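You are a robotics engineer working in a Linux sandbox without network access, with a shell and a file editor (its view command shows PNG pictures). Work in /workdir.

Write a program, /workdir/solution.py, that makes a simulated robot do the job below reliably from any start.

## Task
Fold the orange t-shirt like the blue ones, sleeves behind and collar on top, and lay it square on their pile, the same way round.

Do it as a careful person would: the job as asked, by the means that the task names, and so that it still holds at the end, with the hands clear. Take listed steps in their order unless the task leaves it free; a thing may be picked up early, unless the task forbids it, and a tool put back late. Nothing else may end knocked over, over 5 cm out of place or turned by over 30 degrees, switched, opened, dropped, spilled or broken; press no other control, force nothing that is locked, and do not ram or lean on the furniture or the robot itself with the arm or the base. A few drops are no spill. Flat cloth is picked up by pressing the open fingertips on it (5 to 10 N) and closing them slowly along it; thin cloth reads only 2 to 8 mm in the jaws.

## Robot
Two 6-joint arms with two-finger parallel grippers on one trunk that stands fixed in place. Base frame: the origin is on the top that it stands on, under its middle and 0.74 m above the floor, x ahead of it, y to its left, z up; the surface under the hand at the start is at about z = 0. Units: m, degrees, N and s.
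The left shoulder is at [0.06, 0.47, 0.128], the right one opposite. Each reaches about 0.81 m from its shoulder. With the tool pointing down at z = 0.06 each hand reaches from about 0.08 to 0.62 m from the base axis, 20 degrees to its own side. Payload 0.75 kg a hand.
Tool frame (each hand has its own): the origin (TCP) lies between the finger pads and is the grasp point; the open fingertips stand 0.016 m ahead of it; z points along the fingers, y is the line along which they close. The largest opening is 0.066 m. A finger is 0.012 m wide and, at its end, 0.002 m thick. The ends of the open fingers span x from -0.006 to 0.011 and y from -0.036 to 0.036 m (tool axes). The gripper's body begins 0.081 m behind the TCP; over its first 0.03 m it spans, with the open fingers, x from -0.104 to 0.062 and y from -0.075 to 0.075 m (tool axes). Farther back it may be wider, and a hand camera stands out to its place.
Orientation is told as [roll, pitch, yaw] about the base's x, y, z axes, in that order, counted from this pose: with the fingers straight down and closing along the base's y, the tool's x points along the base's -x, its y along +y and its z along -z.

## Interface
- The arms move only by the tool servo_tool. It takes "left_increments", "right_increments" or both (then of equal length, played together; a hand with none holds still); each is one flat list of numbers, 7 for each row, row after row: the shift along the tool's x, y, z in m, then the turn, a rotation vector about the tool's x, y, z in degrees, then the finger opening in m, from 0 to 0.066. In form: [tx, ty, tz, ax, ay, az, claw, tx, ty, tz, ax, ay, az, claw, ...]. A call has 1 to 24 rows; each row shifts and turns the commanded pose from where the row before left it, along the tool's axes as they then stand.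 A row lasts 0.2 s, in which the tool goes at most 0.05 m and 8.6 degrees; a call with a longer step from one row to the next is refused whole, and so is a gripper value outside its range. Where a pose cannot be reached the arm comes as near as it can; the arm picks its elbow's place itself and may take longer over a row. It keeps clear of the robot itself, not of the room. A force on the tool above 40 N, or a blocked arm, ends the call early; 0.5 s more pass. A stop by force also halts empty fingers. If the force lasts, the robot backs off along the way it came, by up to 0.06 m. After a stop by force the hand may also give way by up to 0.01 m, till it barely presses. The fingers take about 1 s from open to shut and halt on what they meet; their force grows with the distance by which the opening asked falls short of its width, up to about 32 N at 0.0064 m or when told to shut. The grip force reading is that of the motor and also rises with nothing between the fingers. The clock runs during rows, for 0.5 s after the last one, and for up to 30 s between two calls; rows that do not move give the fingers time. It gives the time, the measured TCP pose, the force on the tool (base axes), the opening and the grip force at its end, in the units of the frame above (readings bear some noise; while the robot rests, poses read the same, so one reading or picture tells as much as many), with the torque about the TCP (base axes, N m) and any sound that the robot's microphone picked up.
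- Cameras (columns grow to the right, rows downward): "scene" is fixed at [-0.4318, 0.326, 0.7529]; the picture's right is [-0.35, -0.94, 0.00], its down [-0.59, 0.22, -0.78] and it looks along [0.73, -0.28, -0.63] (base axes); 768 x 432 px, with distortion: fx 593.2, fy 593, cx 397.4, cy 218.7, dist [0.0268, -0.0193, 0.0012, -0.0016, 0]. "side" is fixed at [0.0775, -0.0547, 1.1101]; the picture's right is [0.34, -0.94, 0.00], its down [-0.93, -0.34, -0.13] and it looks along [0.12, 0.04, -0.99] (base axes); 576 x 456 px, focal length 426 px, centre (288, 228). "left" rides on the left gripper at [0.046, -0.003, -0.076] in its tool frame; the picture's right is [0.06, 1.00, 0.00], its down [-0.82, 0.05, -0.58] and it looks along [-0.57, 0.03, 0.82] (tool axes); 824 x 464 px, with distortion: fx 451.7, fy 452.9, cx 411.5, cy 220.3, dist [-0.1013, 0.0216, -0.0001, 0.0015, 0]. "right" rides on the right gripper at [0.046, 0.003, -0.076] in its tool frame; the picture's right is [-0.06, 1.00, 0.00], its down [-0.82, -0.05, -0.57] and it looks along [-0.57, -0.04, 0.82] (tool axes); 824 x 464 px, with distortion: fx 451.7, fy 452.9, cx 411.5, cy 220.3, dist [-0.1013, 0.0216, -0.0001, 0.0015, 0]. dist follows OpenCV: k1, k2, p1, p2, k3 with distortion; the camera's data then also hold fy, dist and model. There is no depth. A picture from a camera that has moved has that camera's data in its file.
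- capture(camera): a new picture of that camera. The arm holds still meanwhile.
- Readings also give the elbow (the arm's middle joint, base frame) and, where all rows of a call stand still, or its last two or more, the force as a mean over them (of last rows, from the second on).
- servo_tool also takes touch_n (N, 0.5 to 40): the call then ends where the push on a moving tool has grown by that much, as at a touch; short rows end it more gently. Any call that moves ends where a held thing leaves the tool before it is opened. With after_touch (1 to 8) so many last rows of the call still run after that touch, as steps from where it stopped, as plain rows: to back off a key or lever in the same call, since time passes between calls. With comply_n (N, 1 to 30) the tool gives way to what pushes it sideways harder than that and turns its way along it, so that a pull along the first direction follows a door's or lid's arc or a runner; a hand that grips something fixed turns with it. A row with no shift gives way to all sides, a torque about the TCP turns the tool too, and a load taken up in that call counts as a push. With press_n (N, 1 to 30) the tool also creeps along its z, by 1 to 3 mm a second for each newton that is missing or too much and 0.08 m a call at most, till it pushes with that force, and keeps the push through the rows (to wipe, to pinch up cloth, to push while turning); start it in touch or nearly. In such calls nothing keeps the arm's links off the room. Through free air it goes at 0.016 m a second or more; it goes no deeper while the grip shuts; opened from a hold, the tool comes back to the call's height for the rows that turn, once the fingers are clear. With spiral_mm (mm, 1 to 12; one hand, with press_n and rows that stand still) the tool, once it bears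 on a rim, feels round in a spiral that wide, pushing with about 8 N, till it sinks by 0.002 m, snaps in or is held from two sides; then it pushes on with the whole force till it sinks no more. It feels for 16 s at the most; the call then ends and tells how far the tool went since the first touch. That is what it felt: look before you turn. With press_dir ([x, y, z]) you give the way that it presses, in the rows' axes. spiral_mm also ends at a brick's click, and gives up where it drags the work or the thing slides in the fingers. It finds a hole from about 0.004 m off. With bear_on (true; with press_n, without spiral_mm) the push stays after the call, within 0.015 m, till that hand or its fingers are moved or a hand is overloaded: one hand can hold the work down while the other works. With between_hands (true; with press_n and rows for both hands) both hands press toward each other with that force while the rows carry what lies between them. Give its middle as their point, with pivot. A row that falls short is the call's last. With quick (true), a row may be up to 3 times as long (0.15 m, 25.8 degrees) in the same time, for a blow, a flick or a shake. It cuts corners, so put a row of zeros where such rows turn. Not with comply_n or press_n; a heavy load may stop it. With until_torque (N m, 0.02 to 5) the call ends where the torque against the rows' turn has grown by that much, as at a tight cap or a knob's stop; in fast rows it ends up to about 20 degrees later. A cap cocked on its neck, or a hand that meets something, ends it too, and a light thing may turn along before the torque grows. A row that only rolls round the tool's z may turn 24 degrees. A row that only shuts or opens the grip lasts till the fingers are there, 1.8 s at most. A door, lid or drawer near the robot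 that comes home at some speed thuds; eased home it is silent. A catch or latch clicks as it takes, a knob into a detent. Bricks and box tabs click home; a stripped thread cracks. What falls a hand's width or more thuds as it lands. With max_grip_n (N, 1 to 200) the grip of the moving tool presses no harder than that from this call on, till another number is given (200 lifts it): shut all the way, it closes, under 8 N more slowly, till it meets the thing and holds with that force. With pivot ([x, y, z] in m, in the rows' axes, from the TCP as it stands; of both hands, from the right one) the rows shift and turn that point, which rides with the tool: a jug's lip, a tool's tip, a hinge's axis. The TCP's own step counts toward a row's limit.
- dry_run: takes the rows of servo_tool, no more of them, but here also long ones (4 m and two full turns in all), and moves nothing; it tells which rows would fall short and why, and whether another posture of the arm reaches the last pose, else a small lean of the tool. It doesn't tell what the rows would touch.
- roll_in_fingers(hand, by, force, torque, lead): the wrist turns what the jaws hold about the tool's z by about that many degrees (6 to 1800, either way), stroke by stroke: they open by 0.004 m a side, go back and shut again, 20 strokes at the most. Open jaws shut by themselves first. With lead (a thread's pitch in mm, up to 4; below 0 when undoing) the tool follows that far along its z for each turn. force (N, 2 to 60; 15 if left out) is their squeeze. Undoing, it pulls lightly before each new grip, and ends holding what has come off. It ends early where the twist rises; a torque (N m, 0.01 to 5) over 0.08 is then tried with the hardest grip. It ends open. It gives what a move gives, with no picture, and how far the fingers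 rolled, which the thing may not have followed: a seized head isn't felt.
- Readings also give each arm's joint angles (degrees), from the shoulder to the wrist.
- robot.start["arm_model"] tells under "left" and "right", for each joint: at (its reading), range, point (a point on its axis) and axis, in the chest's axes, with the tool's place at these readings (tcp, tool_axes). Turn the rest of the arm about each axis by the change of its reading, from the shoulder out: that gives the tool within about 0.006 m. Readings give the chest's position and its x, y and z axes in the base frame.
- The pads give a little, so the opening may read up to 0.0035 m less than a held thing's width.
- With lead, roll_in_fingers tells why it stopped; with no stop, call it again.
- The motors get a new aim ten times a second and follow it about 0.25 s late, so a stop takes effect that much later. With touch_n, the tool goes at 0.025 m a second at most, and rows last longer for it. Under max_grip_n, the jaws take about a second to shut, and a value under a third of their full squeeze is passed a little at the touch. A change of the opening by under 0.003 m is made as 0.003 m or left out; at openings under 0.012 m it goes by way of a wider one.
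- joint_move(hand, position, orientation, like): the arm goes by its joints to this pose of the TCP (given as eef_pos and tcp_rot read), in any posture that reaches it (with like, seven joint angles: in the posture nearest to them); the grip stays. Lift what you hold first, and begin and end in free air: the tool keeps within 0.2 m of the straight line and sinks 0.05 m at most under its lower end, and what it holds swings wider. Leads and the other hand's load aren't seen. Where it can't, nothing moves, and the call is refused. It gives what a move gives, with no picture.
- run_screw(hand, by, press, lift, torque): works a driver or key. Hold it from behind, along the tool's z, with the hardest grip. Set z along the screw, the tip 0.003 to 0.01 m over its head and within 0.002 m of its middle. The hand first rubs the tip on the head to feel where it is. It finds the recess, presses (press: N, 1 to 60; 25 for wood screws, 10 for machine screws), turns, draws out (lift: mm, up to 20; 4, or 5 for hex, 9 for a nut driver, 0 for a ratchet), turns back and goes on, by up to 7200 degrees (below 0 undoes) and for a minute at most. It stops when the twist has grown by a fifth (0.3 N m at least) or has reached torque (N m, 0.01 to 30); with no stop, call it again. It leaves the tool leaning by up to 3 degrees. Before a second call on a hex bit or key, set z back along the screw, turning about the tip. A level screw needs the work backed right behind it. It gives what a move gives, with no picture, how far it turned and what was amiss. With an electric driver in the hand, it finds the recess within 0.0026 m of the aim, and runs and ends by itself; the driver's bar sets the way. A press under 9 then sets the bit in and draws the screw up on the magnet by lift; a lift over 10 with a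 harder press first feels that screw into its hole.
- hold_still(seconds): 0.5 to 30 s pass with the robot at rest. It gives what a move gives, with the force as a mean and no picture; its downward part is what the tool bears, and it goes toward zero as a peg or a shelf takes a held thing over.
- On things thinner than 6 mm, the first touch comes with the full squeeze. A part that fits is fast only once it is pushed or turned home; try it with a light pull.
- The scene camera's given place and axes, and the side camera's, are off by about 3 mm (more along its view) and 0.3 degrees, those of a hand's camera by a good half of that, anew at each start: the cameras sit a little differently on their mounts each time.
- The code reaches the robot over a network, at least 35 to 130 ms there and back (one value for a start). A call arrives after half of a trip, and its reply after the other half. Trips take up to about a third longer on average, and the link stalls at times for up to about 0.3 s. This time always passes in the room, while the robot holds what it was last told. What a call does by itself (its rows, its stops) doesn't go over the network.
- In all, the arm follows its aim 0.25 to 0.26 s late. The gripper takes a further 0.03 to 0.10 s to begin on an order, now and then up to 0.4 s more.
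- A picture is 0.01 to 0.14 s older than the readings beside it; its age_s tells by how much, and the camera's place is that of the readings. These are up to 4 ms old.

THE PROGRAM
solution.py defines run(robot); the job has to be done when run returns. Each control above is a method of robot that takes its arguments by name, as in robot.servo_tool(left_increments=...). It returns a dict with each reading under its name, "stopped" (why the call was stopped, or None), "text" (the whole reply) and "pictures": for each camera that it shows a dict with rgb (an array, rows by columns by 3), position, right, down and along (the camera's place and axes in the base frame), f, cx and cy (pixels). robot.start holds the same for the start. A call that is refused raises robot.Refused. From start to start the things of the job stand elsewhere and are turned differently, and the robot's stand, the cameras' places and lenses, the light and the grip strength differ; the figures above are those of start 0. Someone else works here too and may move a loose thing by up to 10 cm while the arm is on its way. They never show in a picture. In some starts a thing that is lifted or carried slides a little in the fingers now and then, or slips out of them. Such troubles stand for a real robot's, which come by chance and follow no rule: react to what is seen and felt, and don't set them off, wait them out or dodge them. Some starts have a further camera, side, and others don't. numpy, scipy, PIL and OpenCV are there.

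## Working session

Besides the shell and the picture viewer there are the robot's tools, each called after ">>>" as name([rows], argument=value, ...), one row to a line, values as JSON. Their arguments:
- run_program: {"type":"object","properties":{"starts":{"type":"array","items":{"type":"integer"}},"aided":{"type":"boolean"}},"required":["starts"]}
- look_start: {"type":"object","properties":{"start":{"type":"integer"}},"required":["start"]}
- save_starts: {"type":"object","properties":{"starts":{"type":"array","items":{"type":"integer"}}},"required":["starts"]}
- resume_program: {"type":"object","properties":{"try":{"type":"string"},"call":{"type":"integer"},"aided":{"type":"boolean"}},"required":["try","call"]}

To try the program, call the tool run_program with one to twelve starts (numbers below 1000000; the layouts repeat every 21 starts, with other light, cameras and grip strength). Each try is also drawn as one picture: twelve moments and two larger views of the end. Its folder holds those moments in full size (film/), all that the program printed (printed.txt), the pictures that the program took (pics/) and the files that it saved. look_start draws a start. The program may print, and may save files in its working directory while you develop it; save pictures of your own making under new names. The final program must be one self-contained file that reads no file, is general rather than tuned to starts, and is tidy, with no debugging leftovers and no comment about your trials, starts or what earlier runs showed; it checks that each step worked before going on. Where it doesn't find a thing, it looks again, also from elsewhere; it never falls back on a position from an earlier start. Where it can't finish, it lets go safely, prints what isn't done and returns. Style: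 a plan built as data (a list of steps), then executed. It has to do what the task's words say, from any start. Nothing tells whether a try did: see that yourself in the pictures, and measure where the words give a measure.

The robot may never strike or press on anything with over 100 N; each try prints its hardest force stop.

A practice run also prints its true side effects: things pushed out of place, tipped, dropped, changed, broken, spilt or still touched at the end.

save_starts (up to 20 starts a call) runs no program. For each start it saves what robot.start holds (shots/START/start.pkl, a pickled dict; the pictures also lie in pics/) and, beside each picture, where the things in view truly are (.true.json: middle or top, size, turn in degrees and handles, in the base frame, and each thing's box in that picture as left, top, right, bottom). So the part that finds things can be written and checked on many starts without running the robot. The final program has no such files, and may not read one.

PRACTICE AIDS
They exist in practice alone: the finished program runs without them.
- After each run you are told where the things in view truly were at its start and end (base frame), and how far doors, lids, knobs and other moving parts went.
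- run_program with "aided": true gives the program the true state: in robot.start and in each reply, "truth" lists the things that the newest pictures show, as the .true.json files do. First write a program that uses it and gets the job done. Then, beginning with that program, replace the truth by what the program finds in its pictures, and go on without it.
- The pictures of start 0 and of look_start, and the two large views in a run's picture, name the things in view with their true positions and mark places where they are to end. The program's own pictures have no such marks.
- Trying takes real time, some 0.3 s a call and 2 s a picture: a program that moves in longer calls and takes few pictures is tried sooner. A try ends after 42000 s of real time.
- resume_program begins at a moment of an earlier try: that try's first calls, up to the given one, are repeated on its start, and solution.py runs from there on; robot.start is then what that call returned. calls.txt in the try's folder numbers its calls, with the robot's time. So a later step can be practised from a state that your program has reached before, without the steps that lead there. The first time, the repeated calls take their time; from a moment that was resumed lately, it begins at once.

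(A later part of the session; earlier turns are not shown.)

```bash
cd /workdir; cat src/c_arms.py
```

```text
# ---------------------------------------------------------------- arm geometry
# A pose is the fingertips' x, y and z; the hand's outward tilt, lean and spin, counted
# from straight down in the plane of its arm; and the opening.

def pose_at(place, z, tilt=0, spin=0, opening=0):
    return np.array([place.real, place.imag, z, tilt, 0, spin, opening], float)


def shifted(pose, by):
    return pose + np.r_[by, 0, 0, 0, 0]


def opened(pose, opening):
    return np.r_[pose[:6], opening]


def turning(axis, degrees):
    return Rotation.from_rotvec(np.asarray(degrees)[..., None] * axis, degrees=True)


def upright(yaw, pitch=0):
    """Tool axes with level fingertips, pitched so that the fingers point towards the yaw."""
    return turning([0, 0, 1], yaw) * turning([0, -1, 0], pitch) * TOOL_DOWN


def bearing(hand, points):
    return angle(below(points) - SHOULDER[hand])


def tool_axes(hand, poses):
    own = Rotation.from_euler("YXZ", poses[..., 3:6] * [-1, 1, 1], degrees=True)
    return turning([0, 0, 1], bearing(hand, poses)) * own * TOOL_DOWN


def posed(hand, tips, axes, opening=0):
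    own = turning([0, 0, 1], -bearing(hand, tips)) * axes * TOOL_DOWN
    angles = own.as_euler("YXZ", degrees=True) * [-1, 1, 1]
    return np.concatenate([tips, angles, np.full_like(tips[..., :1], opening)], -1)


def sag(hand, points):
    return SAG * abs(below(points) - SHOULDER[hand])[..., None] * [0, 0, 1]


def motor_aim(hand, poses):
    """The TCP's place and axes that bring the fingertips to these poses."""
    axes = tool_axes(hand, poses)
    return poses[..., :3] - axes.apply(TCP_TO_TIP) + sag(hand, poses), axes


def strain(hand, poses):
    """How far the wrist is from the shoulder, and how far it is bent."""
    tilt, lean = np.radians(poses[..., 3]), np.radians(poses[..., 4])
    out = abs(below(poses) - SHOULDER[hand]) - WRIST_TO_TIP * np.sin(tilt) * np.cos(lean)
    out = np.hypot(out, WRIST_TO_TIP * np.sin(lean))
    up = (poses[..., :3] + sag(hand, poses))[..., 2] - SHOULDER_Z + WRIST_TO_TIP * np.cos(tilt) * np.cos(lean)
    distance = np.hypot(out, up)
    cosine = (FOREARM ** 2 + distance ** 2 - UPPER_ARM ** 2) / (2 * FOREARM * distance)
    return distance, 90 + np.degrees(np.arctan2(up, out) - np.arccos(cosine.clip(-1, 1)) - tilt)


def in_reach(hand, poses):
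    """The poses, tilted outward as far as the arm needs and drawn in where it is too short."""
    more = np.arange(0, 125, 0.5)
    options = poses[:, None] + more[:, None] * [0, 0, 0, 1, 0, 0, 0]
    distance, bend = strain(hand, options)
    excess = np.maximum(500 * (distance - 0.59), bend - 120).clip(0)
    best = np.arange(len(poses)), np.argmin(excess + 1e-5 * more, 1)
    poses = options[best]
    poses[:, :3] -= raised(heading(bearing(hand, poses)) * (distance[best] - 0.598).clip(0), 0)
    return poses


def hull(hand, pose, fingers=True):
    """Points on the outside of a gripper."""
    slices = [(-0.097, -0.106, 0.06, 0.06), (-0.13, -0.106, 0.07, 0.06), (-0.21, -0.045, 0.045, 0.045)]
    if fingers:
        half = pose[6] / 2 + 0.004
        slices += [(0, -0.009, 0.009, half), (-0.025, -0.01, 0.01, half + 0.008), (-0.05, -0.015, 0.015, half + 0.018)]
    points = [(x, y, z) for z, back, front, side in slices
              for x in np.linspace(back, front, 5) for y in (-side, 0, side)]
    return pose[:3] + tool_axes(hand, pose).apply(points)


# A pinch: the ridge is the way that the pinched fold runs; with a pitch, the fingers lean towards it.
# The fold should be `thickness` thick, and the hand must be able to spin on by `spin` afterwards.
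Grip = namedtuple("Grip", "place ridge opening pitch thickness spin z", defaults=(0.036, None, EMPTY, 0, 0))


def grip_poses(hand, grip, pile):
    """The poses in which a hand can make a pinch, best first."""
    turn, pitch = (a.ravel() for a in np.meshgrid(np.arange(-180, 180, 15), np.arange(-30, 51, 6)))
    if grip.pitch is None:
        cost = (wrap(2 * turn) / 60) ** 2 + (pitch / 20) ** 2
    else:
        cost = (turn / 10) ** 2 + (pitch / 10) ** 2
        pitch = pitch + grip.pitch
    tips = np.tile(raised(grip.place, grip.z), (len(turn), 1))
    poses = posed(hand, tips, upright(angle(grip.ridge) + turn, pitch), grip.opening)
    distance, bend = strain(hand, poses + [0, 0, 0.025, 0, 0, 0, 0])
    cost += (np.maximum(abs(poses[:, 5]), abs(poses[:, 5] + grip.spin)) / 135) ** 6 + (poses[:, 5] / 200) ** 2
    steepest = 62 if grip.z else 52
    fit = (distance < 0.589) & (bend < 118) & (abs(poses[:, 5]) < SPIN_LIMIT) & (pitch > -36) & (pitch < steepest)
    for pose in poses[fit][np.argsort(cost[fit])]:
        points = hull(hand, pose)
        own = pile.own(below(points[points[:, 2] < PILE_TOP + 0.005]))
        on_pile = (abs(own.real) < PILE_LENGTH / 2 + 0.004) & (abs(own.imag) < PILE_WIDTH / 2 + 0.004)
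        if points[:, 0].max() < FAR_LIMIT and not on_pile.any():
            yield pose


PARK = {"left": pose_at(0.253 + 0.623j, 0.285, 20, 0, WIDE_OPEN),
        "right": pose_at(0.273 - 0.552j, 0.285, 20, 0, WIDE_OPEN)}


# ---------------------------------------------------------------- moving

class Arms:
    """The two arms: where they were sent, and what they last reported."""

    def __init__(self, robot):
        self.robot, self.reading = robot, robot.start
        self.sent, self.astray = {}, set()
        self.take_stock(HANDS)

    def measured(self, hand):
        axes = Rotation.from_euler("xyz", self.reading[f"{hand}_tcp_rot"], degrees=True) * TOOL_DOWN
        tip = self.reading[f"{hand}_eef_pos"] + axes.apply(TCP_TO_TIP)
        return posed(hand, tip, axes, min(self.reading[f"{hand}_opening"], WIDE_OPEN))

    def take_stock(self, hands):
        """After a stop the arms go on from where they are."""
        for hand in hands:
            pose = self.measured(hand)
            self.sent[hand] = opened(shifted(pose, -sag(hand, pose)), self.sent.get(hand, pose)[6])
            self.astray.add(hand)

    def holds(self, hand):
        return self.sent[hand][6] == 0 and self.reading[f"{hand}_opening"] > EMPTY

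    def is_parked(self, hand):
        return np.allclose(self.sent[hand], PARK[hand], atol=1e-3)

    def picture(self, camera):
        return Picture(self.robot.capture(camera=camera)["pictures"][camera])

    def track(self, ways, step, turn):
        """Poses for the hands together through their waypoints, at most a step and a turn apart."""
        count = max(len(way) for way in ways.values())
        at = np.linspace(0, count, max(120, 12 * count) + 1)
        dense, effort = {}, np.full(len(at) - 1, 1e-6)
        for hand, way in ways.items():
            corners = np.array([self.sent[hand], *way])
            poses = np.stack([np.interp(at, range(len(corners)), part) for part in corners.T], 1)
            poses[1:] = in_reach(hand, poses[1:])
            axes = tool_axes(hand, poses)
            effort = np.max([effort, np.linalg.norm(np.diff(poses[:, :3], axis=0), axis=1) / step,
                             np.degrees((axes[:-1].inv() * axes[1:]).magnitude()) / turn], 0)
            dense[hand] = poses
        effort = np.r_[0, np.cumsum(effort)]
        shares = np.ones(int(np.ceil(effort[-1])))
        if len(shares) > 2:
            shares = np.r_[0.5, shares[1:], 0.5]
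        at = effort[-1] * np.cumsum(shares) / shares.sum()
        return {hand: np.stack([np.interp(at, effort, part) for part in poses.T], 1)
                for hand, poses in dense.items()}

    def rows(self, tracks, longest):
        """The tracks as servo rows, split where a row would be too long."""
        steps = {}
        for hand, poses in tracks.items():
            places, axes = motor_aim(hand, np.array([self.sent[hand], *poses]))
            back = axes[:-1].inv()
            steps[hand] = np.c_[back.apply(np.diff(places, axis=0)), (back * axes[1:]).as_rotvec(degrees=True),
                                np.array(poses)[:, 6].clip(0, WIDE_OPEN)]
        sizes = [np.linalg.norm(step[:, i:i + 3], axis=1) / limit
                 for step in steps.values() for i, limit in ((0, 0.0499), (3, 8.59))]
        parts = np.ceil(np.max(sizes, 0) / longest).clip(1).astype(int)
        return {f"{hand}_increments": np.array([
            np.r_[turning(row[3:6], -k / n).apply(row[:3] / n), row[3:6] / n, row[6]]
            for row, n in zip(step, parts) for k in range(n)]) for hand, step in steps.items()}

    def play(self, tracks, quick=False):
        rows = self.rows(tracks, 3 if quick else 1)
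        self.sent.update({hand: poses[-1] for hand, poses in tracks.items()})
        fell_short = False
        for first in range(0, len(next(iter(rows.values()))), 24):
            call = {name: part[first:first + 24].ravel().tolist() for name, part in rows.items()}
            self.reading = self.robot.servo_tool(**call, quick=quick)
            if self.reading["stopped"]:
                self.take_stock(tracks)
                raise Trouble(self.reading["stopped"])
            fell_short |= "out of reach" in self.reading["text"]
        if fell_short:
            self.astray.update(tracks)
            if any(np.linalg.norm((self.measured(hand) - self.sent[hand])[:3]) > 0.03 for hand in tracks):
                self.take_stock(tracks)
                raise Trouble("a place was out of reach")

    def move(self, ways, step=0.046, rest=0, quick=False):
        tracks = self.track(ways, 0.09, 18) if quick else self.track(ways, step, 8.2)
        self.play({hand: [*poses] + [poses[-1]] * rest for hand, poses in tracks.items()}, quick)

    def nudge(self, shifts):
        self.play({hand: in_reach(hand, shifted(self.sent[hand], by)[None]) for hand, by in shifts.items()})

    def set_fingers(self, hands, opening):
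        self.play({hand: [opened(self.sent[hand], opening)] for hand in hands})

    def can_move(self, ways):
        rows = self.rows(self.track(ways, 0.08, 20), 10)
        call = {name: part[:24].ravel().tolist() for name, part in rows.items()}
        return "every row is in reach" in self.robot.dry_run(**call)["text"]

    def park(self, hands=HANDS):
        """Take empty hands out of the way and out of the cameras' view."""
        ways = {}
        for hand in hands:
            if not self.is_parked(hand):
                ways[hand] = [shifted((self.sent[hand] + PARK[hand]) / 2, [0.02, 0, 0.03]), PARK[hand]]
        if ways:
            with suppress(Trouble):    # hands that are stopped go on by their joints
                self.move(ways, quick=True)
        for hand in sorted(self.astray & set(hands)):
            place, axes = motor_aim(hand, PARK[hand])
            self.reading = self.robot.joint_move(
                hand=hand, position=place.tolist(), like=[0, 0, 0, 90, 0, 90, 0],
                orientation=(axes * TOOL_DOWN).as_euler("xyz", degrees=True).tolist())
            if self.reading["stopped"]:
                self.take_stock([hand])
                raise Trouble(self.reading["stopped"])
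            self.sent[hand] = PARK[hand]
            self.astray.remove(hand)

    def view(self, place, height=0.52):
        """A picture from above a place, by the camera of the nearer hand."""
        hand, other = sorted(HANDS, key=lambda hand: abs(place - SHOULDER[hand]))
        out = place - SHOULDER[hand]
        reach = np.clip(abs(out), 0.3, 0.45) if height > CLOSE_UP else abs(out)
        tilt = np.degrees(np.arctan2(abs(out) - reach, height))
        pose = np.r_[raised(SHOULDER[hand] + reach * unit(out), height), CAMERA_DOWN + [tilt, 0, 0], WIDE_OPEN]
        self.park([other])
        self.move({hand: [shifted(pose, tool_axes(hand, pose).apply(CAMERA_TO_TIP))]}, rest=2, quick=True)
        return self.picture(hand)

    def approach(self, grips, pile):
        """Ways to just above the pinches that keep clear of the robot and of each other, or None."""
        ways, taken = {}, np.array([[9.0, 9, 9]])
        for hand, grip in grips.items():
            refused = []
            for pose in grip_poses(hand, grip, pile):
                points = hull(hand, pose)
                crowded = grip.pitch is None and cdist(points, taken).min() < 0.03
                if crowded or any(abs(pose - other).max() < 20 for other in refused):
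                    continue
                ways[hand] = [shifted(pose, [0, 0, z]) for z in (0.13, 0.03, 0)]
                if self.can_move(ways):
                    taken = points
                    break
                refused.append(ways.pop(hand)[-1])
                if len(refused) > 7:
                    break
            if hand not in ways:
                return None
        return ways

    def pinch(self, shirt, choices, pile):
        """Pinch the cloth in the first of the chosen ways that the arms can take, and lift it a little."""
        for grips in choices:
            ways = self.approach(grips, pile)
            if ways:
                break
        else:
            raise OutOfReach("the place to pinch is out of reach")
        self.move({hand: way[:1] for hand, way in ways.items()}, quick=True)
        self.move({hand: way[1:2] for hand, way in ways.items()}, step=0.04, rest=1)
        self.aim(shirt, grips)
        self.gather(shirt, grips)
        self.check_hold(grips)
        return grips

    def gather(self, shirt, grips):
        """Close the fingers along the cloth and lift it; where too little comes up, again, wider and harder."""
        for attempt, force in enumerate((10, 14, 17)):
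            if attempt:
                self.reopen(shirt, grips)
            self.press(grips, force)
            self.set_fingers(grips, 0)
            self.nudge({hand: [0, 0, self.measured(hand)[2] + 0.015 - self.sent[hand][2]] for hand in grips})
            grips = {hand: grip for hand, grip in grips.items()
                     if self.reading[f"{hand}_opening"] < (EMPTY if attempt else grip.thickness)}
            if not grips:
                return

    def reopen(self, shirt, grips):
        """Set down what was pinched and open the fingers; empty ones move further onto the cloth."""
        tracks = {}
        for hand, grip in grips.items():
            inward = 0 if self.holds(hand) else shirt.inside(grip.place, 0.009) - grip.place
            pose = in_reach(hand, shifted(self.sent[hand], raised(inward, -0.006))[None])[0]
            tracks[hand] = [pose, opened(pose, grip.opening + 0.008)]
        self.play(tracks)

    def aim(self, shirt, grips):
        """Bring the fingertips over their places; on the table, as the hands' own cameras see the cloth."""
        aims, agreements = {hand: grip.place for hand, grip in grips.items()}, []
        for hand in [hand for hand, grip in grips.items() if grip.z == 0]:
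            picture = self.picture(hand)
            shift, agreement = picture.shift_of(picture.orange, shirt.seen, aims[hand], 0.005)
            aims[hand] += shift * np.interp(agreement, [0.78, 0.9], [0, 1])    # raised cloth misleads
            agreements.append(agreement)
        if max(agreements, default=1) < 0.55:
            raise Trouble("the shirt no longer lies as it was seen")
        for _ in range(3):
            errors = {hand: aim - below(self.measured(hand)) for hand, aim in aims.items()}
            if max(map(abs, errors.values())) < 0.003:
                break
            self.nudge({hand: raised(error, -0.004) for hand, error in errors.items()})

    def press(self, grips, force):
        """Lower the open fingertips until they press on the cloth; on the soft pile, harder."""
        self.move({hand: [shifted(self.sent[hand], [0, 0, grip.z - 0.002 - self.measured(hand)[2]])]
                   for hand, grip in grips.items()}, step=0.015)
        for _ in range(6):
            shifts = {}
            for hand, grip in grips.items():
                missing = force + 3 * (grip.z > 0) - self.reading[f"{hand}_wrist_force"][2]
                give = abs(below(self.sent[hand]) - SHOULDER[hand]) ** 2 / 280
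                if missing > 2.5:
                    shifts[hand] = [0, 0, -np.clip(missing * give + 0.001, 0.003, 0.012)]
            if not shifts:
                break
            self.nudge(shifts)

    def check_hold(self, hands):
        for hand in hands:
            if not self.holds(hand):
                raise Trouble(f"the {hand} hand holds no cloth")

    def release(self, hands, opening=0.025):
        """Open the fingers a little and draw them out of the cloth."""
        self.set_fingers(hands, opening)
        ways = {}
        for hand in hands:
            back = tool_axes(hand, self.sent[hand]).apply([0, 0, -0.04])
            ways[hand] = [shifted(self.sent[hand], back + [0, 0, 0.06])]
        self.move(ways, step=0.035)


def line_direction(line):
    """The direction of a line from the right hand to the left one; 90 when they are side by side."""
    return wrap(angle(line) - 90) + 90


class Hold:
    """Both hands on one line of the cloth, which runs from the right hand to the left one.

    A waypoint is the line's middle, its direction and its height, and may end with how far
    the left and the right hand roll about the line and how much higher the right hand is.
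    A new length is reached at the next waypoint.  The hands' bodies stay above the floor and off the wall.
    """

    def __init__(self, arms, grips, floor=0.015):
        self.arms, self.floor = arms, floor
        left, right = (arms.measured(hand) for hand in HANDS)
        self.middle, self.height, line = below(left + right) / 2, (left[2] + right[2]) / 2, below(left - right)
        self.direction, self.length = line_direction(line), abs(line)
        self.state = np.array([self.length, self.middle, self.direction, self.height, 0, 0, 0])
        self.axes, self.trims = {}, {hand: np.zeros(3) for hand in HANDS}
        for hand, grip in grips.items():
            closing = below(tool_axes(hand, arms.sent[hand]).apply([0, 1, 0]))
            self.axes[hand] = upright(angle(closing) - 90 - self.direction, grip.pitch or 0)

    def go(self, *waypoints, step=0.046, rest=0):
        corners = np.array([self.state] + [(self.length, *waypoint, 0, 0, 0)[:7] for waypoint in waypoints])
        at = np.arange(1, 4 * len(waypoints) + 1) / 4
        parts = np.array([np.interp(at, range(len(corners)), part) for part in corners.T])
        middle, (length, _, direction, z, *rolls, rise) = parts[1], parts.real
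        ways = {}
        for hand, side, roll in zip(HANDS, (0.5, -0.5), rolls):
            tips = raised(middle + side * length * heading(direction), z + (0.5 - side) * rise) + self.trims[hand]
            axes = turning([0, 0, 1], direction) * turning([1, 0, 0], roll) * self.axes[hand]
            poses = in_reach(hand, posed(hand, tips, axes))
            wanted, tilted = (below(tool.inv().apply(raised(heading(direction), 0)))
                              for tool in (axes, tool_axes(hand, poses)))
            spins = np.r_[self.arms.sent[hand][5], poses[:, 5] + angle(wanted / tilted)]
            poses[:, 5] = np.unwrap(spins, period=360)[1:].clip(-SPIN_LIMIT, SPIN_LIMIT)
            for pose in poses:
                body = hull(hand, pose, fingers=False)
                pose[:3] += [min(0, FAR_LIMIT - body[:, 0].max()), 0, max(0, self.floor - body[:, 2].min())]
            ways[hand] = poses
        self.state = corners[-1]
        self.middle, self.direction, self.height = waypoints[-1][:3]
        self.arms.move(ways, step, rest)
        self.arms.check_hold(HANDS)

    def trim(self):
        """From here on, make up for how far the hands have come to rest off their places."""
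        self.trims = {hand: (self.arms.sent[hand] - self.arms.measured(hand))[:3] for hand in HANDS}
```

```bash
cd /workdir; ls dev; cat dev/build.py; cat dev/sum.sh; cat dev/ed.py; ls runs | tail -20
```

```text
build.py
e10.py
e11.py
e14.py
e15.py
e16.py
e18.py
e20.py
e22.py
e23.py
e24.py
e29.py
e30.py
e31.py
e32.py
e33.py
e34.py
e35.py
e36.py
e37.py
e38.py
e39.py
e40.py
e8.py
e9.py
ed.py
fake.py
fake2.py
fake3.py
film.py
gv.py
hang.py
hv.py
lib0.py
lib1.py
lib2.py
lib3.py
lib4.py
lib5.py
lib6.py
log.txt
logwrap.py
looks.py
lv.py
lz.py
mont.py
noside.py
pack.py
piles.py
pk.py
rs.py
sheet.py
short.py
sleeves.pkl
story.py
story2.py
strip.py
sum.sh
sv.py
t1.py
t10.py
t11.py
t12.py
t13.py
t14.py
t15.py
t16.py
t17.py
t18.py
t19.py
t2.py
t20.py
t21.py
t22.py
t23.py
t24.py
t25.py
t26.py
t27.py
t28.py
t29.py
t3.py
t30.py
t31.py
t32.py
t33.py
t34.py
t35.py
t36.py
t37.py
t38.py
t39.py
t4.py
t40.py
t41.py
t42.py
t43.py
t44.py
t45.py
t5.py
t6.py
t7.py
t8.py
t9.py
tail.py
util.py
vb.py
vs.py
vv.py
vz.py
zb.py
zc.py
zh.py
zhang.py
zlog.py
zoom.py
zp.py
zq.py
zr.py
zs.sh
zt.py
zv.py
"""build.py [tail ...] : solution.py from src, with optional dev tails"""
import sys
s=''.join(open('/workdir/src/'+f).read() for f in('a_head.py','b_see.py','c_arms.py','d_job.py'))
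for t in sys.argv[1:]: s+='\n\n'+open('/workdir/dev/'+t+'.py').read()
open('/workdir/solution.py','w').write(s)
for r in $(ls -d /workdir/runs/$1_start* | sort -t t -k3 -n); do echo -n "== ${r##*start}: "; grep -E '^>>|!!|REFUSED|FAULTS|Error' $r/log.txt | sed -E 's/^>> #[0-9]+ t=[0-9.]+ //; s/draw the shirt out/D/; s/open it by its ends/E/; s/lay it across by (one side|a shoulder)/S/; s/turn the sleeve off the chest/V/; s/open it by hem and sleeve/C/; s/spread it face up/P/; s/turn it over/F/; s/fold the hem behind/H/; s/lay it on the pile.*/Z/; s/take it back off the pile/U/; s/Not done.*/NOT/; s/The shirt lies.*/DONE/; s/  !! (#[0-9]+) dry_run: (.)[a-z]+ hand[^(]*\(row [0-9, ]+: the arm (would meet the |is )?([a-z]+).*/(dry \2 \4)/' | cut -c1-110 | tr '\n' ' '; grep ' look ' $r/log.txt | tail -1 | cut -d' ' -f2,3; done
def sub(f,a,b):
    p='/workdir/src/'+f; s=open(p).read(); assert s.count(a)==1,(f,s.count(a),a); open(p,'w').write(s.replace(a,b))
def between(f,a,b,new):
    """replace from a up to (not including) b"""
    p='/workdir/src/'+f; s=open(p).read(); assert s.count(a)==1,(f,a); i=s.index(a); j=s.index(b,i+1); open(p,'w').write(s[:i]+new+s[j:])
072_start2105
072_start2107
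072_start2108
072_start2111
072_start2112
072_start2118
072_start2119
072_start2120
073_start4203
073_start4205
073_start4206
073_start4207
073_start4209
073_start4210
073_start4211
073_start4213
073_start4214
073_start4215
073_start4216
073_start4217
```

```bash
cd /workdir/dev; bash sum.sh 073; cat tail.py | head -120; cat t22.py; cat t45.py
```

```text
== 4203: D E S F S P P P C D E S F C S D E S F P H Z   the orange shirt is not in sight     FAULTS (-13+7j) pile's 0.57 size 1.71 out 1.26 square 0.48 middle 0.00 print 0.47 smooth 0.91 pile 0.00   the shirt differs from the pile in size, sticks out U P H Z   the orange shirt is not in sight     FAULTS (-2-0j) pile's 0.25 size 0.63 out 0.56 square 0.74 middle 0.67 print -0.65 smooth 0.72 pile 0.00 DONE t=1042.1 real=8618
== 4205: D E S P H Z     FAULTS (-2-0j) pile's 0.25 size 0.38 out 0.56 square 0.66 middle 0.93 print -0.67 smooth 0.89 pile 0.00 DONE t=167.4 real=3202
== 4206: D E S P H Z     FAULTS (2-6j) pile's 0.30 size 0.29 out 0.32 square 0.51 middle 0.69 print 0.51 smooth 0.63 pile 0.00 DONE t=167.5 real=3114
== 4207: D E C S P P P C S   !! #171 servo_tool: left hand out of reach, approached as far as the arm can: row 9 (row 9: the arm would me   !! #172 servo_tool: the right wrist leant on something, up to 8 N P P D E D E D E S D E C S (dry l other) P P H Z     FAULTS (-12-10j) pile's 0.70 size 0.46 out 1.03 square 0.68 middle 0.33 print 0.68 smooth 1.25 pile 0.00   the shirt sticks out, is not smooth U P H Z     FAULTS (10-11j) pile's 0.61 size 0.04 out 0.56 square 0.78 middle 0.22 print 1.52 smooth 1.10 pile 0.00   the shirt has a fold across its print, is not smooth U P H   !! #670 servo_tool: right hand out of reach, approached as far as the arm can: row 15 (row 15: the arm can't Z     FAULTS (-24+8j) pile's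 1.11 size 1.54 out 1.62 square 0.80 middle 1.06 print 1.61 smooth 1.01 pile 0.00 NOT t=978.3 real=11100
== 4209: D E C S P P H Z     FAULTS (-13-2j) pile's 0.66 size 0.88 out 1.38 square 0.46 middle 0.54 print 0.54 smooth 0.86 pile 0.00   the shirt sticks out U   !! #183 servo_tool: stopped in row 1 (right hand): the held thing left the tool; the commanded pose is now t   stopped in row 1 (right hand): the held thing left the tool; the commanded pose is now the measured one D E D D E S P H Z     FAULTS (11-1j) pile's 0.61 size 0.88 out 1.26 square 0.32 middle 0.19 print 0.01 smooth 0.71 pile 0.00   the shirt sticks out U   !! #380 servo_tool: stopped in row 1 (right hand): the held thing left the tool; the commanded pose is now t   stopped in row 1 (right hand): the held thing left the tool; the commanded pose is now the measured one     FAULTS (14-0j) pile's 0.70 size 0.79 out 1.38 square 0.34 middle 0.22 print -0.14 smooth 0.87 pile 0.00   the shirt sticks out U P P C S P H Z     FAULTS (-1+1j) pile's 0.61 size 1.54 out 1.15 square 0.66 middle 0.49 print 0.42 smooth 0.86 pile 0.00   the shirt differs from the pile in size, sticks out U P P P P P C S (dry l other) (dry l other) S NOT t=1036.4 real=12382
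== 4210: D E C S P H Z     FAULTS (-9-1j) pile's 0.93 size 1.04 out 1.26 square 0.72 middle 0.67 print -1.42 smooth 0.58 pile 0.00   the shirt differs from the pile in size, sticks out U P P C S S D E S F P H Z     FAULTS (-4+6j) pile's 0.57 size 1.46 out 1.26 square 0.91 middle 0.64 print -1.19 smooth 0.65 pile 0.00   the shirt differs from the pile in size, sticks out U P P C S C S P H Z     FAULTS (-4+2j) pile's 0.66 size 0.96 out 0.91 square 1.03 middle 0.06 print -1.75 smooth 0.51 pile 0.00 NOT t=1199.7 real=10177
== 4211: D E S D E S F S F C D E D E S F P   !! #329 servo_tool: stopped in row 1 (left hand): the held thing left the tool; the commanded pose is now th   stopped in row 1 (left hand): the held thing left the tool; the commanded pose is now the measured one P P P H Z     FAULTS (-10-5j) pile's 0.84 size 0.63 out 0.79 square 0.54 middle 0.37 print 0.12 smooth 0.71 pile 0.00 DONE t=579.4 real=7181
== 4213: D E C S P H Z     FAULTS (-1-5j) pile's 0.43 size 0.54 out 0.68 square 0.26 middle 0.16 print 0.29 smooth 0.70 pile 0.00 DONE t=211.6 real=3979
== 4214: D D E D E D E D E S F P P P H Z     FAULTS (1-4j) pile's 0.34 size 0.63 out 1.03 square 0.68 middle 0.39 print 0.20 smooth 0.98 pile 0.00   the shirt sticks out U P P P P P   the right hand holds no cloth C S D E C S C S P P P H Z     FAULTS (-14+1j) pile's 0.61 size 0.29 out 1.03 square 0.53 middle 0.59 print -0.07 smooth 0.79 pile 0.00 NOT t=1017.1 real=11803
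== 4215: D E   the right hand holds no cloth E S P H Z     FAULTS (-4-5j) pile's 0.70 size 1.79 out 1.50 square 0.75 middle 1.48 print 0.47 smooth 0.66 pile 0.00   the shirt differs from the pile in size, sticks out, has its collar off the middle U D D E C S P P P P H Z     FAULTS (5-0j) pile's 0.30 size 0.79 out 0.79 square 0.80 middle 0.51 print 1.36 smooth 0.92 pile 0.00   the shirt has a fold across its print U P H Z     FAULTS (6+3j) pile's 0.52 size 0.79 out 0.56 square 0.56 middle 0.01 print 1.21 smooth 0.76 pile 0.00   the shirt has a fold across its print U P C S P H Z     FAULTS (1-7j) pile's 0.52 size 0.71 out 0.56 square 0.54 middle 1.14 print 0.18 smooth 1.24 pile 0.00   the shirt has its collar off the middle, is not smooth U P H Z     FAULTS (-6+2j) pile's 0.48 size 0.63 out 0.79 square 0.41 middle 1.67 print 0.17 smooth 1.13 pile 0.00 NOT t=1090.0 real=12978
== 4216: D E S P H Z     FAULTS (-3+4j) pile's 0.43 size 0.38 out 0.44 square 0.59 middle 0.61 print 0.20 smooth 0.93 pile 0.00 DONE t=180.2 real=3163
== 4217: D E S C S F P H Z     FAULTS 6j pile's 0.57 size 0.46 out 0.44 square 0.59 middle 0.75 print -0.21 smooth 0.65 pile 0.00 DONE t=255.9 real=4679
# ---- development logging
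exec(r'''
import pickle as _pickle, time as _time, os as _os
np.set_printoptions(precision=3,suppress=True,linewidth=200); cv2.setNumThreads(1)
_LOG=open('log.txt','w'); _T0=_time.time()
START_NO=int(_os.getcwd().split('start')[-1].split('_')[0]) if 'start' in _os.getcwd() else 0
def log(*a):
    _LOG.write(' '.join(map(str,a))+'\n'); _LOG.flush()
class Logged:
    STD=('time:','left_','right_','chest','left joints','right joints','stops so far')
    def __init__(s,r): s._r=r; s.start=r.start; s.Refused=r.Refused; s._n=0; s._f=open('log.pkl','wb'); s.truth=None; s.pile=None; s.t=0; s._w('start',{},r.start)
    def _w(s,name,kw,rep):
        d={k:v for k,v in rep.items() if k!='pictures'}
        if rep.get('pictures'): d['pictures']={c:{k:(v if k!='rgb' else cv2.imencode('.jpg',v,[1,95])[1]) for k,v in p.items()} for c,p in rep['pictures'].items()}
        for o in rep.get('truth') or []:
            if 'orange' in o['name']: s.truth=o
            if 'blue' in o['name'] and o['centre'][2]>.02: s.pile=o
        s.t=rep.get('time',s.t)
        _pickle.dump((s._n,name,kw,d),s._f); s._f.flush()
    def mark(s,tag,**kw):
        _pickle.dump((s._n,'mark',tag,dict(kw,truth_now=s.truth,pile_now=s.pile)),s._f); s._f.flush()
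        o=s.truth
        log('#%d t=%.1f real=%.0f'%(s._n,s.t,_time.time()-_T0),tag,('top %s open %s'%(o.get('top_z'),o['lies_open'])) if o else '')
    def __getattr__(s,name):
        f=getattr(s._r,name)
        def g(**kw):
            try: rep=f(**kw)
            except s.Refused as e:
                log('  #%d %s REFUSED %s'%(s._n+1,name,e)); raise
            s._n+=1; s._w(name,kw,rep)
            ex=[l for l in rep['text'].split('\n') if not l.startswith(s.STD) and 'every row is in reach' not in l]
            if ex and name!='capture': log('  !! #%d %s: %s'%(s._n,name,' | '.join(ex)[:330]))
            return rep
        return g
def print(*a): log('>> #%d t=%.1f'%(_R._n,_R.t),*a); _pickle.dump((_R._n,'mark','print',{'text':' '.join(map(str,a))}),_R._f); _R._f.flush()
def _after(cls,name,f):
    old=getattr(cls,name)
    def new(*a,**k):
        r=old(*a,**k); f(r,*a,**k); return r
    setattr(cls,name,new)
def _show(arms,tag,hands=HANDS):
    for h in hands:
        m=arms.measured(h); L=arms.reading
        log('    %s #%d t=%.1f'%(tag,_R._n,L['time']),h,m[:3],np.round(m[3:6]),'err',np.round((m-arms.sent[h])[:3]*1000),'F',L[h+'_wrist_force'],'op',L[h+'_opening'],L[h+'_gripper_force'])
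def _looked(r,job):
    _R.mark('look',seen=np.round(job.shirt.seen*100).astype(np.int8),pile=tuple(job.pile),left_at=dict(job.left_at))
    t=_R.pile; e=''
    if t: T=Frame(below(t['centre']),heading(t['yaw']+90)); e='err %s %.1f'%(np.round(T.own(job.pile.origin)*1000),angle(job.pile.axis/T.axis))
    if job.package: log('    FAULTS',job.package.offset and np.round(job.package.offset*1000),' '.join('%s %.2f'%(k.split()[-1][:6],v) for k,v in job.package.faults.items()))
    log('    pile',np.round(job.pile.origin,3),round(angle(job.pile.axis),1),job.pile_from_above,e)
_after(Job,'look',_looked)
_after(Job,'survey_pile',lambda r,job:log('    surveyed',np.round(job.pile.origin,3),round(angle(job.pile.axis),1),_R.pile and (_R.pile['centre'],_R.pile['yaw']+90)))
_after(Picture,"shift_of",lambda r,*a:log("    shift",np.round(r[0]*1000),"agree %.2f"%r[1]))
_after(Arms,'view',lambda r,arms,place,*a:log('    view',np.round(place,3),a))
_after(Arms,"press",lambda r,arms,grips,force:(_R.mark('grips',grips={h:tuple(g) for h,g in grips.items()}),_show(arms,'press',grips)))
def _gone(r,hold,*a,**k):
    _show(hold.arms,'hold'); _R.capture(camera='scene'); _R.mark('hang')
_after(Hold,'go',_gone)
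_check=Arms.check_hold
def _checked(arms,hands):
    if not all(arms.holds(h) for h in hands): _show(arms,'lost',hands)
    _check(arms,hands)
Arms.check_hold=_checked
_run=run
def run(robot):
    global _R
    _R=Logged(robot)
    try: _run(_R)
    except Exception:
        import traceback; log(traceback.format_exc()); raise
''')
from pk import *
sys.path.insert(0,'/workdir'); import solution as S
from pack import top
ims=[];labs=[]
for p in allp(sys.argv[1:]):
    pile=S.Frame(*p['pile']); pic=S.Picture(p['pics']['side']); sh=S.Shirt(p['seen']/100 if p['seen'] is not None and p['seen'].shape==S.CELLS else pic.read(pic.orange,S.GRID,.054))
    own=pile.own(sh.places); A=np.array([S.span(own,across=b) for b in(-.06,-.045,.045,.06)]); B=np.array([S.span(own,along=a) for a in(-.08,-.04,0,.04)])
    (cx,cy),(w,h),an=cv2.minAreaRect(np.c_[own.real,own.imag].astype(np.float32)); area=len(own)*4e-6
    if 45<an%180<135: w,h=h,w
    t=p['truth'] or {}
    pr=pile.own(sh.white.mean())-complex(cx,cy) if len(sh.white) else 0
    print('%-8s top %.3f open %.2f | size %3.0f %3.0f mid %3.0f %3.0f turn %3.0f fill %.3f area %.4f print %.4f at %3.0f %3.0f | a'%(p['label'],t.get('top_z') or 0,t.get('lies_open',0),w*1e3,h*1e3,cx*1e3,cy*1e3,(an+45)%90-45,area/(w+.002)/(h+.002),area,len(sh.white)*4e-6,pr.real*1e3,pr.imag*1e3),np.round(np.median(A,0)*1e3),'b',np.round(np.median(B,0)*1e3),'box',np.round(1e3*np.array([own.real.min(),own.real.max(),own.imag.min(),own.imag.max()])))
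    im,m,k,px,u,v=top(p['pics']['side'],(pile.origin.real,pile.origin.imag),S.angle(pile.axis),.055,.15); cv2.rectangle(im,(px(.0945),px(.1145)),(px(-.0945),px(-.1145)),(0,255,255),1); ims.append(im); labs.append(p['label'])
mont(ims,7,'/workdir/view/b.png',.85,labs)
"""each Z: halved state with grips, hang, end, package"""
from t43 import *
import re
ims=[]
for pat in sys.argv[1:]:
  for run in sorted(glob.glob('/workdir/runs/'+pat)):
    L=load(run); txt=open(run+'/log.txt').read(); cur=None
    for i,(n,name,kw,d) in enumerate(L):
        if name=='capture' and kw['camera']=='scene': sc=d['pictures']['scene']
        if name=='capture' and kw['camera']=='side': sd=d['pictures']['side']
        if name=='mark' and kw=='print' and not d['text'].startswith(' '):
            cur=dict(n=n,side=sd,hang=[],before=last) if d['text'].startswith('lay it on') else None
        if cur and name=='mark' and kw=='grips': cur['g']={**d['grips'],**cur.get('g',{})}; cur['k']=cur.get('k',0)+1
        if cur and name=='mark' and kw=='hang': cur['hang'].append(sc); cur.setdefault('op',[L[i-2][3].get(h+'_opening') for h in S.HANDS])
        if name=='mark' and kw=='look':
            last=d
            if cur and len(cur['hang'])==2:
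                a=S.Shirt(cur['before']['seen']/100.); g=cur['g']; l,r=g['left'][0],g['right'][0]; ax=S.unit(l-r); P=S.Frame(a.print,ax); pile=S.Frame(*d['pile'])
                part=txt[txt.index('>> #%d '%cur['n']):]; part=part[:part.index(' look ')]
                sh=[(complex(x)/1000/ax,float(y)) for x,y in re.findall(r'shift (\S+) agree (\S+)',part)]
                k=part[:part.index(' grips ')].count('shift '); sh=sh[k-2:k]
                f=lambda z:'(%3.0f %4.0f)'%(z.real*1e3,z.imag*1e3)
                print('%s#%-3d L %s R %s sh %s%.2f %s%.2f tries %d op %.1f %.1f'%(run[-4:],cur['n'],f(P.own(l)),f(P.own(r)),f(sh[0][0]),sh[0][1],f(sh[1][0]),sh[1][1],cur['k'],cur['op'][0]*1e3,cur['op'][1]*1e3),' '.join(re.findall(r'hold #\d+ t=\S+ \w+ .*?(err \[.*?\])',part)))
                im=ortho(cur['side'],0,.002,(.08,.52),(-.06,.38))
                for p in(l,r): cv2.circle(im,(int((.38-p.imag)/.002),int((.52-p.real)/.002)),4,(0,255,255),1)
                cv2.putText(im,'%s#%d'%(run[-4:],cur['n']),(2,11),0,.42,(0,255,255),1); ims.append(im)
                for h,z in zip(cur['hang'],(.2,.08)):
                    uv=project(h,S.raised(pile(.05j),z)).astype(int); pad=cv2.copyMakeBorder(h['rgb'],200,200,200,200,0); w=130 if z>.1 else 90
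                    uv=np.clip(uv,0,[767,431]); ims.append(cv2.resize(pad[uv[1]+200-w:uv[1]+200+w,uv[0]+200-w:uv[0]+200+w,::-1].copy(),(220,220)))
                ims.append(ortho(sd,.055,.0016,(pile.origin.real-.176,pile.origin.real+.176),(pile.origin.imag-.176,pile.origin.imag+.176))[:220,:220])
            cur=None
mont([cv2.resize(i,(220,220)) for i in ims][:40],8,'../view/a.png')
```

```bash
cd /workdir/dev; cat t43.py; cat t44.py; cat lib6.py | head -80
```

```text
"""states after U and P, with the failed checks of spread_frame"""
from looks import *
import solution as S, types
from story import load
def checks(shirt):
    if shirt.print is None: return 'noprint'
    frame, stations = S.Frame(shirt.print, 1), np.arange(-0.22, -0.095, 0.01)
    for _ in range(3):
        own = frame.own(shirt.places)
        sides = np.array([S.span(own, along=a) for a in stations])
        slope, offset = np.polyfit(stations, sides.mean(1), 1)
        frame = S.Frame(frame(1j * offset), frame.axis * S.unit(1 + 1j * slope))
    own, hw = frame.own(shirt.places), np.diff(sides)[:, 0] / 2
    ends = np.array([S.span(own, across=a) for a in (-0.06, 0.06)])
    hem = np.array([S.span(own, across=a)[0] for a in (-S.FOLD_LINE, S.FOLD_LINE)])
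    c=dict(ang=abs(S.angle(frame.axis))<30,hw=abs(hw-S.HALF_WIDTH).max()<.022,med=np.median(hw)>S.HALF_WIDTH,pr=abs(frame.own(shirt.print).imag-.005)<.02,
       hemend=abs(ends[:,0]+.26).max()<.032,top=abs(ends[:,1]-.15).max()<.032,hem=hem.max()<-.245,slv=S.sleeve_shows(shirt,frame,1))
    return ' '.join(k for k,v in c.items() if not v)+' %d %d'%tuple(ends[::-1,1]*1e3)
if __name__=='__main__':
  ims=[]
  for pat in sys.argv[2:]:
    for run in sorted(glob.glob('/workdir/runs/'+pat)):
        prev=''; pic=None; L=load(run)
        for i,(n,name,kw,d) in enumerate(L):
            if name=='capture' and kw['camera']=='side': pic=d['pictures']['side']
            if name=='mark' and kw=='print' and not d['text'].startswith(' '): prev=d['text']
            if name=='mark' and kw=='look' and prev.startswith(('take it','spread')):
                nxt=[x[3]['text'] for x in L[i:i+4] if x[1]=='mark' and x[2]=='print'][:1]
                if prev.startswith('spread') and nxt and nxt[0].startswith('fold'): continue
                im=ortho(pic,0,.003,(.02,.62),(-.12,.48)); sh=S.Shirt(d['seen']/100.)
                cv2.putText(im,'%s#%d %s'%(run[-4:],n,prev[:6]),(2,11),0,.42,(0,255,255),1); cv2.putText(im,checks(sh) if prev.startswith('spread') else '',(2,195),0,.42,(0,255,255),1); ims.append(im)
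  mont(ims,9,sys.argv[1]); print(len(ims))
"""each P: pinch places in the print's frame, result"""
from t43 import *
import re
rows=[]; ims=[]
for pat in sys.argv[1:]:
  for run in sorted(glob.glob('/workdir/runs/'+pat)):
    L=load(run); txt=open(run+'/log.txt').read(); prev='';last=None; cur=None
    for i,(n,name,kw,d) in enumerate(L):
        if name=='capture' and kw['camera']=='scene': sc=d['pictures']['scene']
        if name=='mark' and kw=='print' and not d['text'].startswith(' '):
            cur=dict(n=n,before=last,after=prev,hang=[]) if d['text'].startswith('spread') else None; prev=d['text']
        if name=='mark' and kw=='print' and d['text'].startswith(' '): cur=None
        if cur and name=='mark' and kw=='grips' and 'g' not in cur: cur['g']=d['grips']; cur['gn']=n
        if cur and name=='mark' and kw=='hang': cur['hang'].append(sc); cur.setdefault('op',[L[i-2][3].get(h+'_opening') for h in S.HANDS])
        if name=='mark' and kw=='look':
            last=d
            if cur and 'g' in cur and len(cur['hang'])==2:
                a=S.Shirt(cur['before']['seen']/100.); b=S.Shirt(d['seen']/100.); g=cur['g']
                l,r=g['left'][0],g['right'][0]; ax=-1j*S.unit(l-r); P=S.Frame(a.white.mean(),ax)
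                part=txt[txt.index('>> #%d '%cur['n']):]; part=part[:part.index(' look ')]
                sh=[(complex(x)/1000/ax,float(y)) for x,y in re.findall(r'shift (\S+) agree (\S+)',part)]
                f=lambda z:'(%3.0f %4.0f)'%(z.real*1e3,z.imag*1e3)
                c=checks(b)
                print('%s#%-3d %-7s ax %4.0f L %s R %s sh %s%.1f %s%.1f op %.1f %.1f -> %s'%(run[-4:],cur['n'],cur['after'][:7],S.angle(ax),f(P.own(l)),f(P.own(r)),f(sh[0][0]),sh[0][1],f(sh[1][0]),sh[1][1],cur['op'][0]*1e3,cur['op'][1]*1e3,c))
                uv=project(cur['hang'][0],[.205,.18,.33]).astype(int); im=cur['hang'][0]['rgb'][max(0,uv[1]-130):,max(0,uv[0]-130):][:240,:260,::-1].copy()
                im=cv2.resize(im,(208,192)); cv2.putText(im,'%s#%d'%(run[-4:],cur['n']),(2,11),0,.42,(0,255,255),1); cv2.putText(im,c,(2,188),0,.42,(0,255,255),1); ims.append(im)
            cur=None
mont(ims[:54],9,'../view/a.png')
RUN=int(_os.getcwd().split('/')[-1][:3])
def clamp(s,goals,t=42,w=.052,depth=.012,force=5):
    """goals: hand -> (edge point, inward direction); the lower fingertip slides under the edge"""
    near={}; aim={}; up={}
    def low(h,v): R=axes(h,v); return v[:3]+R@[.0025,up[h]*-(w/2+.001),.016]
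    for h,(p,n) in goals.items():
        n=np.r_[n,0]; a=np.radians(t); z=np.sin(a)*n-[0,0,np.cos(a)]; y=np.cos(a)*n+[0,0,np.sin(a)]
        c=[(angles(h,p,np.c_[np.cross(y*sg,z),y*sg,z]),sg) for sg in(1,-1)]; ang,up[h]=min(c,key=lambda x:abs(x[0][2]))
        g=np.r_[p,0,ang,w]; q=np.r_[p-n[:2]*.02,.035]
        for k in range(3): g[:3]+=q-low(h,g); g[3:6]=angles(h,g[:3],np.c_[np.cross(y*up[h],z),y*up[h],z])
        near[h]=g; aim[h]=q[:2]; log('    clamp',h,g)
    s.move({h:[np.r_[g[:2],max(.1,min(.18,s.cmd[h][2])),g[3:]],g] for h,g in near.items()})
    for h in near: aim[h]=aim[h]+offset(s.cap(h),s.mask,goals[h][0],.012)
    for k in range(3):
        e={h:aim[h]-low(h,s.pose(h))[:2] for h in near}; log('    aim',{h:v*1000 for h,v in e.items()})
        if max(np.linalg.norm(v) for v in e.values())<.0025: break
        s.play({h:[s.cmd[h]+np.r_[e[h],-.005,0,0,0,0]] for h in near})
    s.move({h:[s.cmd[h]-[0,0,low(h,s.pose(h))[2]+.003,0,0,0,0]] for h in near},speed=.015)
    for k in range(5):
        step={}
        for h in near:
            F=s.last[h+'_wrist_force'][2]; r=np.hypot(*(s.cmd[h][:2]-SH[h][:2]))
            if F<force: step[h]=[s.cmd[h]-[0,0,np.clip((force+2-F)*r*r/280+.001,.003,.012),0,0,0,0]]
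        s.show('down',near)
        if not step: break
        s.play(step)
    s.move({h:[s.cmd[h]+np.r_[goals[h][1]*(.02+depth+.004),0,0,0,0,0]] for h in near},speed=.012); s.show('slid',near)
    log('    in by',{h:(low(h,s.pose(h))[:2]-aim[h])@goals[h][1]-.02 for h in near},{h:low(h,s.pose(h))[2] for h in near})
    for h in near: s.cap(h)
    snap(s,'slid')
    s.play({h:[np.r_[s.cmd[h][:6],0]] for h in near},max_grip_n=30); s.show('shut',near)
    s.play({h:[np.r_[s.cmd[h][:2],s.pose(h)[2]+.02,s.cmd[h][3:]]] for h in near}); s.show('lifted',near)
    return all(s.last[h+'_opening']>.0005 for h in near)
def strip(robot,b,m):
    F,q=hem_frame(m,(1,0)); W=.097; nk=np.mean([span(q,b=x)[1] for x in(-.055,.055)]); c=span(q,a=nk-.17).mean()
    A,B=F(span(q,b=c-W)[1]-.018,c-W),F(.018,span(q,a=.03)[0]+.075)
    pinch(b,{'left':(A,F.u,.034,0),'right':(B,F.u,.034,0)})
    H=Hold(b,Frame(B,A-B)); H.extra=.378-H.D; log('D',H.D); T=Frame((.345,.135),-8)
    s=W+.25-.018; edge=W+.15-.018; b0=.044-(s-edge)-.02
    H.go([H.at(shift(H.F,0,.03),.2),H.at(shift(T,0,b0),s+.04)],wait=2); H.trim()
    H.go([H.at(shift(T,0,b0+.005),s),H.at(shift(T,0,.068),edge-.01)],speed=.025)
    E=Frame(T(0,-.074),T.ang-2)
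    H.go([H.at(shift(T,0,.092),edge-.06),H.at(shift(T,0,.06),edge-.11),H.at(shift(E,0,.03),.06,T.u,(15,25)),H.at(E,.016,T.u,(25,40))],speed=.025)
    letgo(b,SH,.02); park(b); return look(b,'strip1'),T
def roll(robot,b,m,T,cuff=.04):
    F,q,L=strip_frame(m,T.u); a=L-.036; e=span(q,a=a-.01)
    pinch(b,{'left':(F(a,e[1]-.02),-F.v,.034,30),'right':(F(a,e[0]+.02),F.v,.034,33)})
    H=Hold(b,F,.012); G=shift(F,.30); h=a-.012
    H.go([H.at(shift(H.F,-.04),.15),H.at(shift(G,.02),h-cuff-.02)],speed=.035,wait=1); H.trim()
    H.go([H.at(G,h-cuff+.008)],speed=.02); snap(b,'up')
    H.go([H.at(shift(G,-.09),h-cuff-.03),H.at(shift(G,-.2),.25),H.at(shift(G,-.25),.19)],speed=.03); snap(b,'back'); b.cap('side')
    hem=np.mean(robot.truth['own_corners'][:2],0); ah=G.inv(hem[:2])[0]; log('hem at',ah)
    H.go([H.at(shift(G,-.2),.17),H.at(shift(G,ah-.07),.1),H.at(shift(G,ah-.015),.03,G.v,(10,10))],speed=.03); snap(b,'half laid')
    letgo(b,SH,.02); park(b); return look(b,'package'),G
def carry(robot,b,m,G,mode):
    F,q,L=strip_frame(m,G.u); a=L-.05; e=span(q,a=a)
    if mode=='clamp': clamp(b,{'left':(F(a,e[1]),-F.v),'right':(F(a,e[0]),F.v)})
    else: pinch(b,{'left':(F(a,e[1]-.024),-F.v,.06,30),'right':(F(a,e[0]+.024),F.v,.06,33)},force=13)
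    H=Hold(b,F,.012); P=Frame(robot.pile['centre'],robot.pile['yaw']+90); h=a+(0 if mode=='clamp' else -.02)
    H.go([H.at(shift(H.F,-.05),.11),H.at(shift(H.F,-.13),h+.085)],speed=.03,wait=1); snap(b,'package')
    r=(-8,-20)
    H.go([H.at(shift(P,-.125),h+.075,P.u,r)],speed=.035,wait=2); H.trim(); snap(b,'over')
    H.go([H.at(shift(P,-.12),h+.042,P.u,r),H.at(shift(P,-.115+h*.7),.042+h*.3+.025,P.u,r),H.at(shift(P,-.112+a),.042+.025,P.u,(0,-5))],speed=.025); snap(b,'end')
    letgo(b,SH,.026); park(b); look(b,'done')
```

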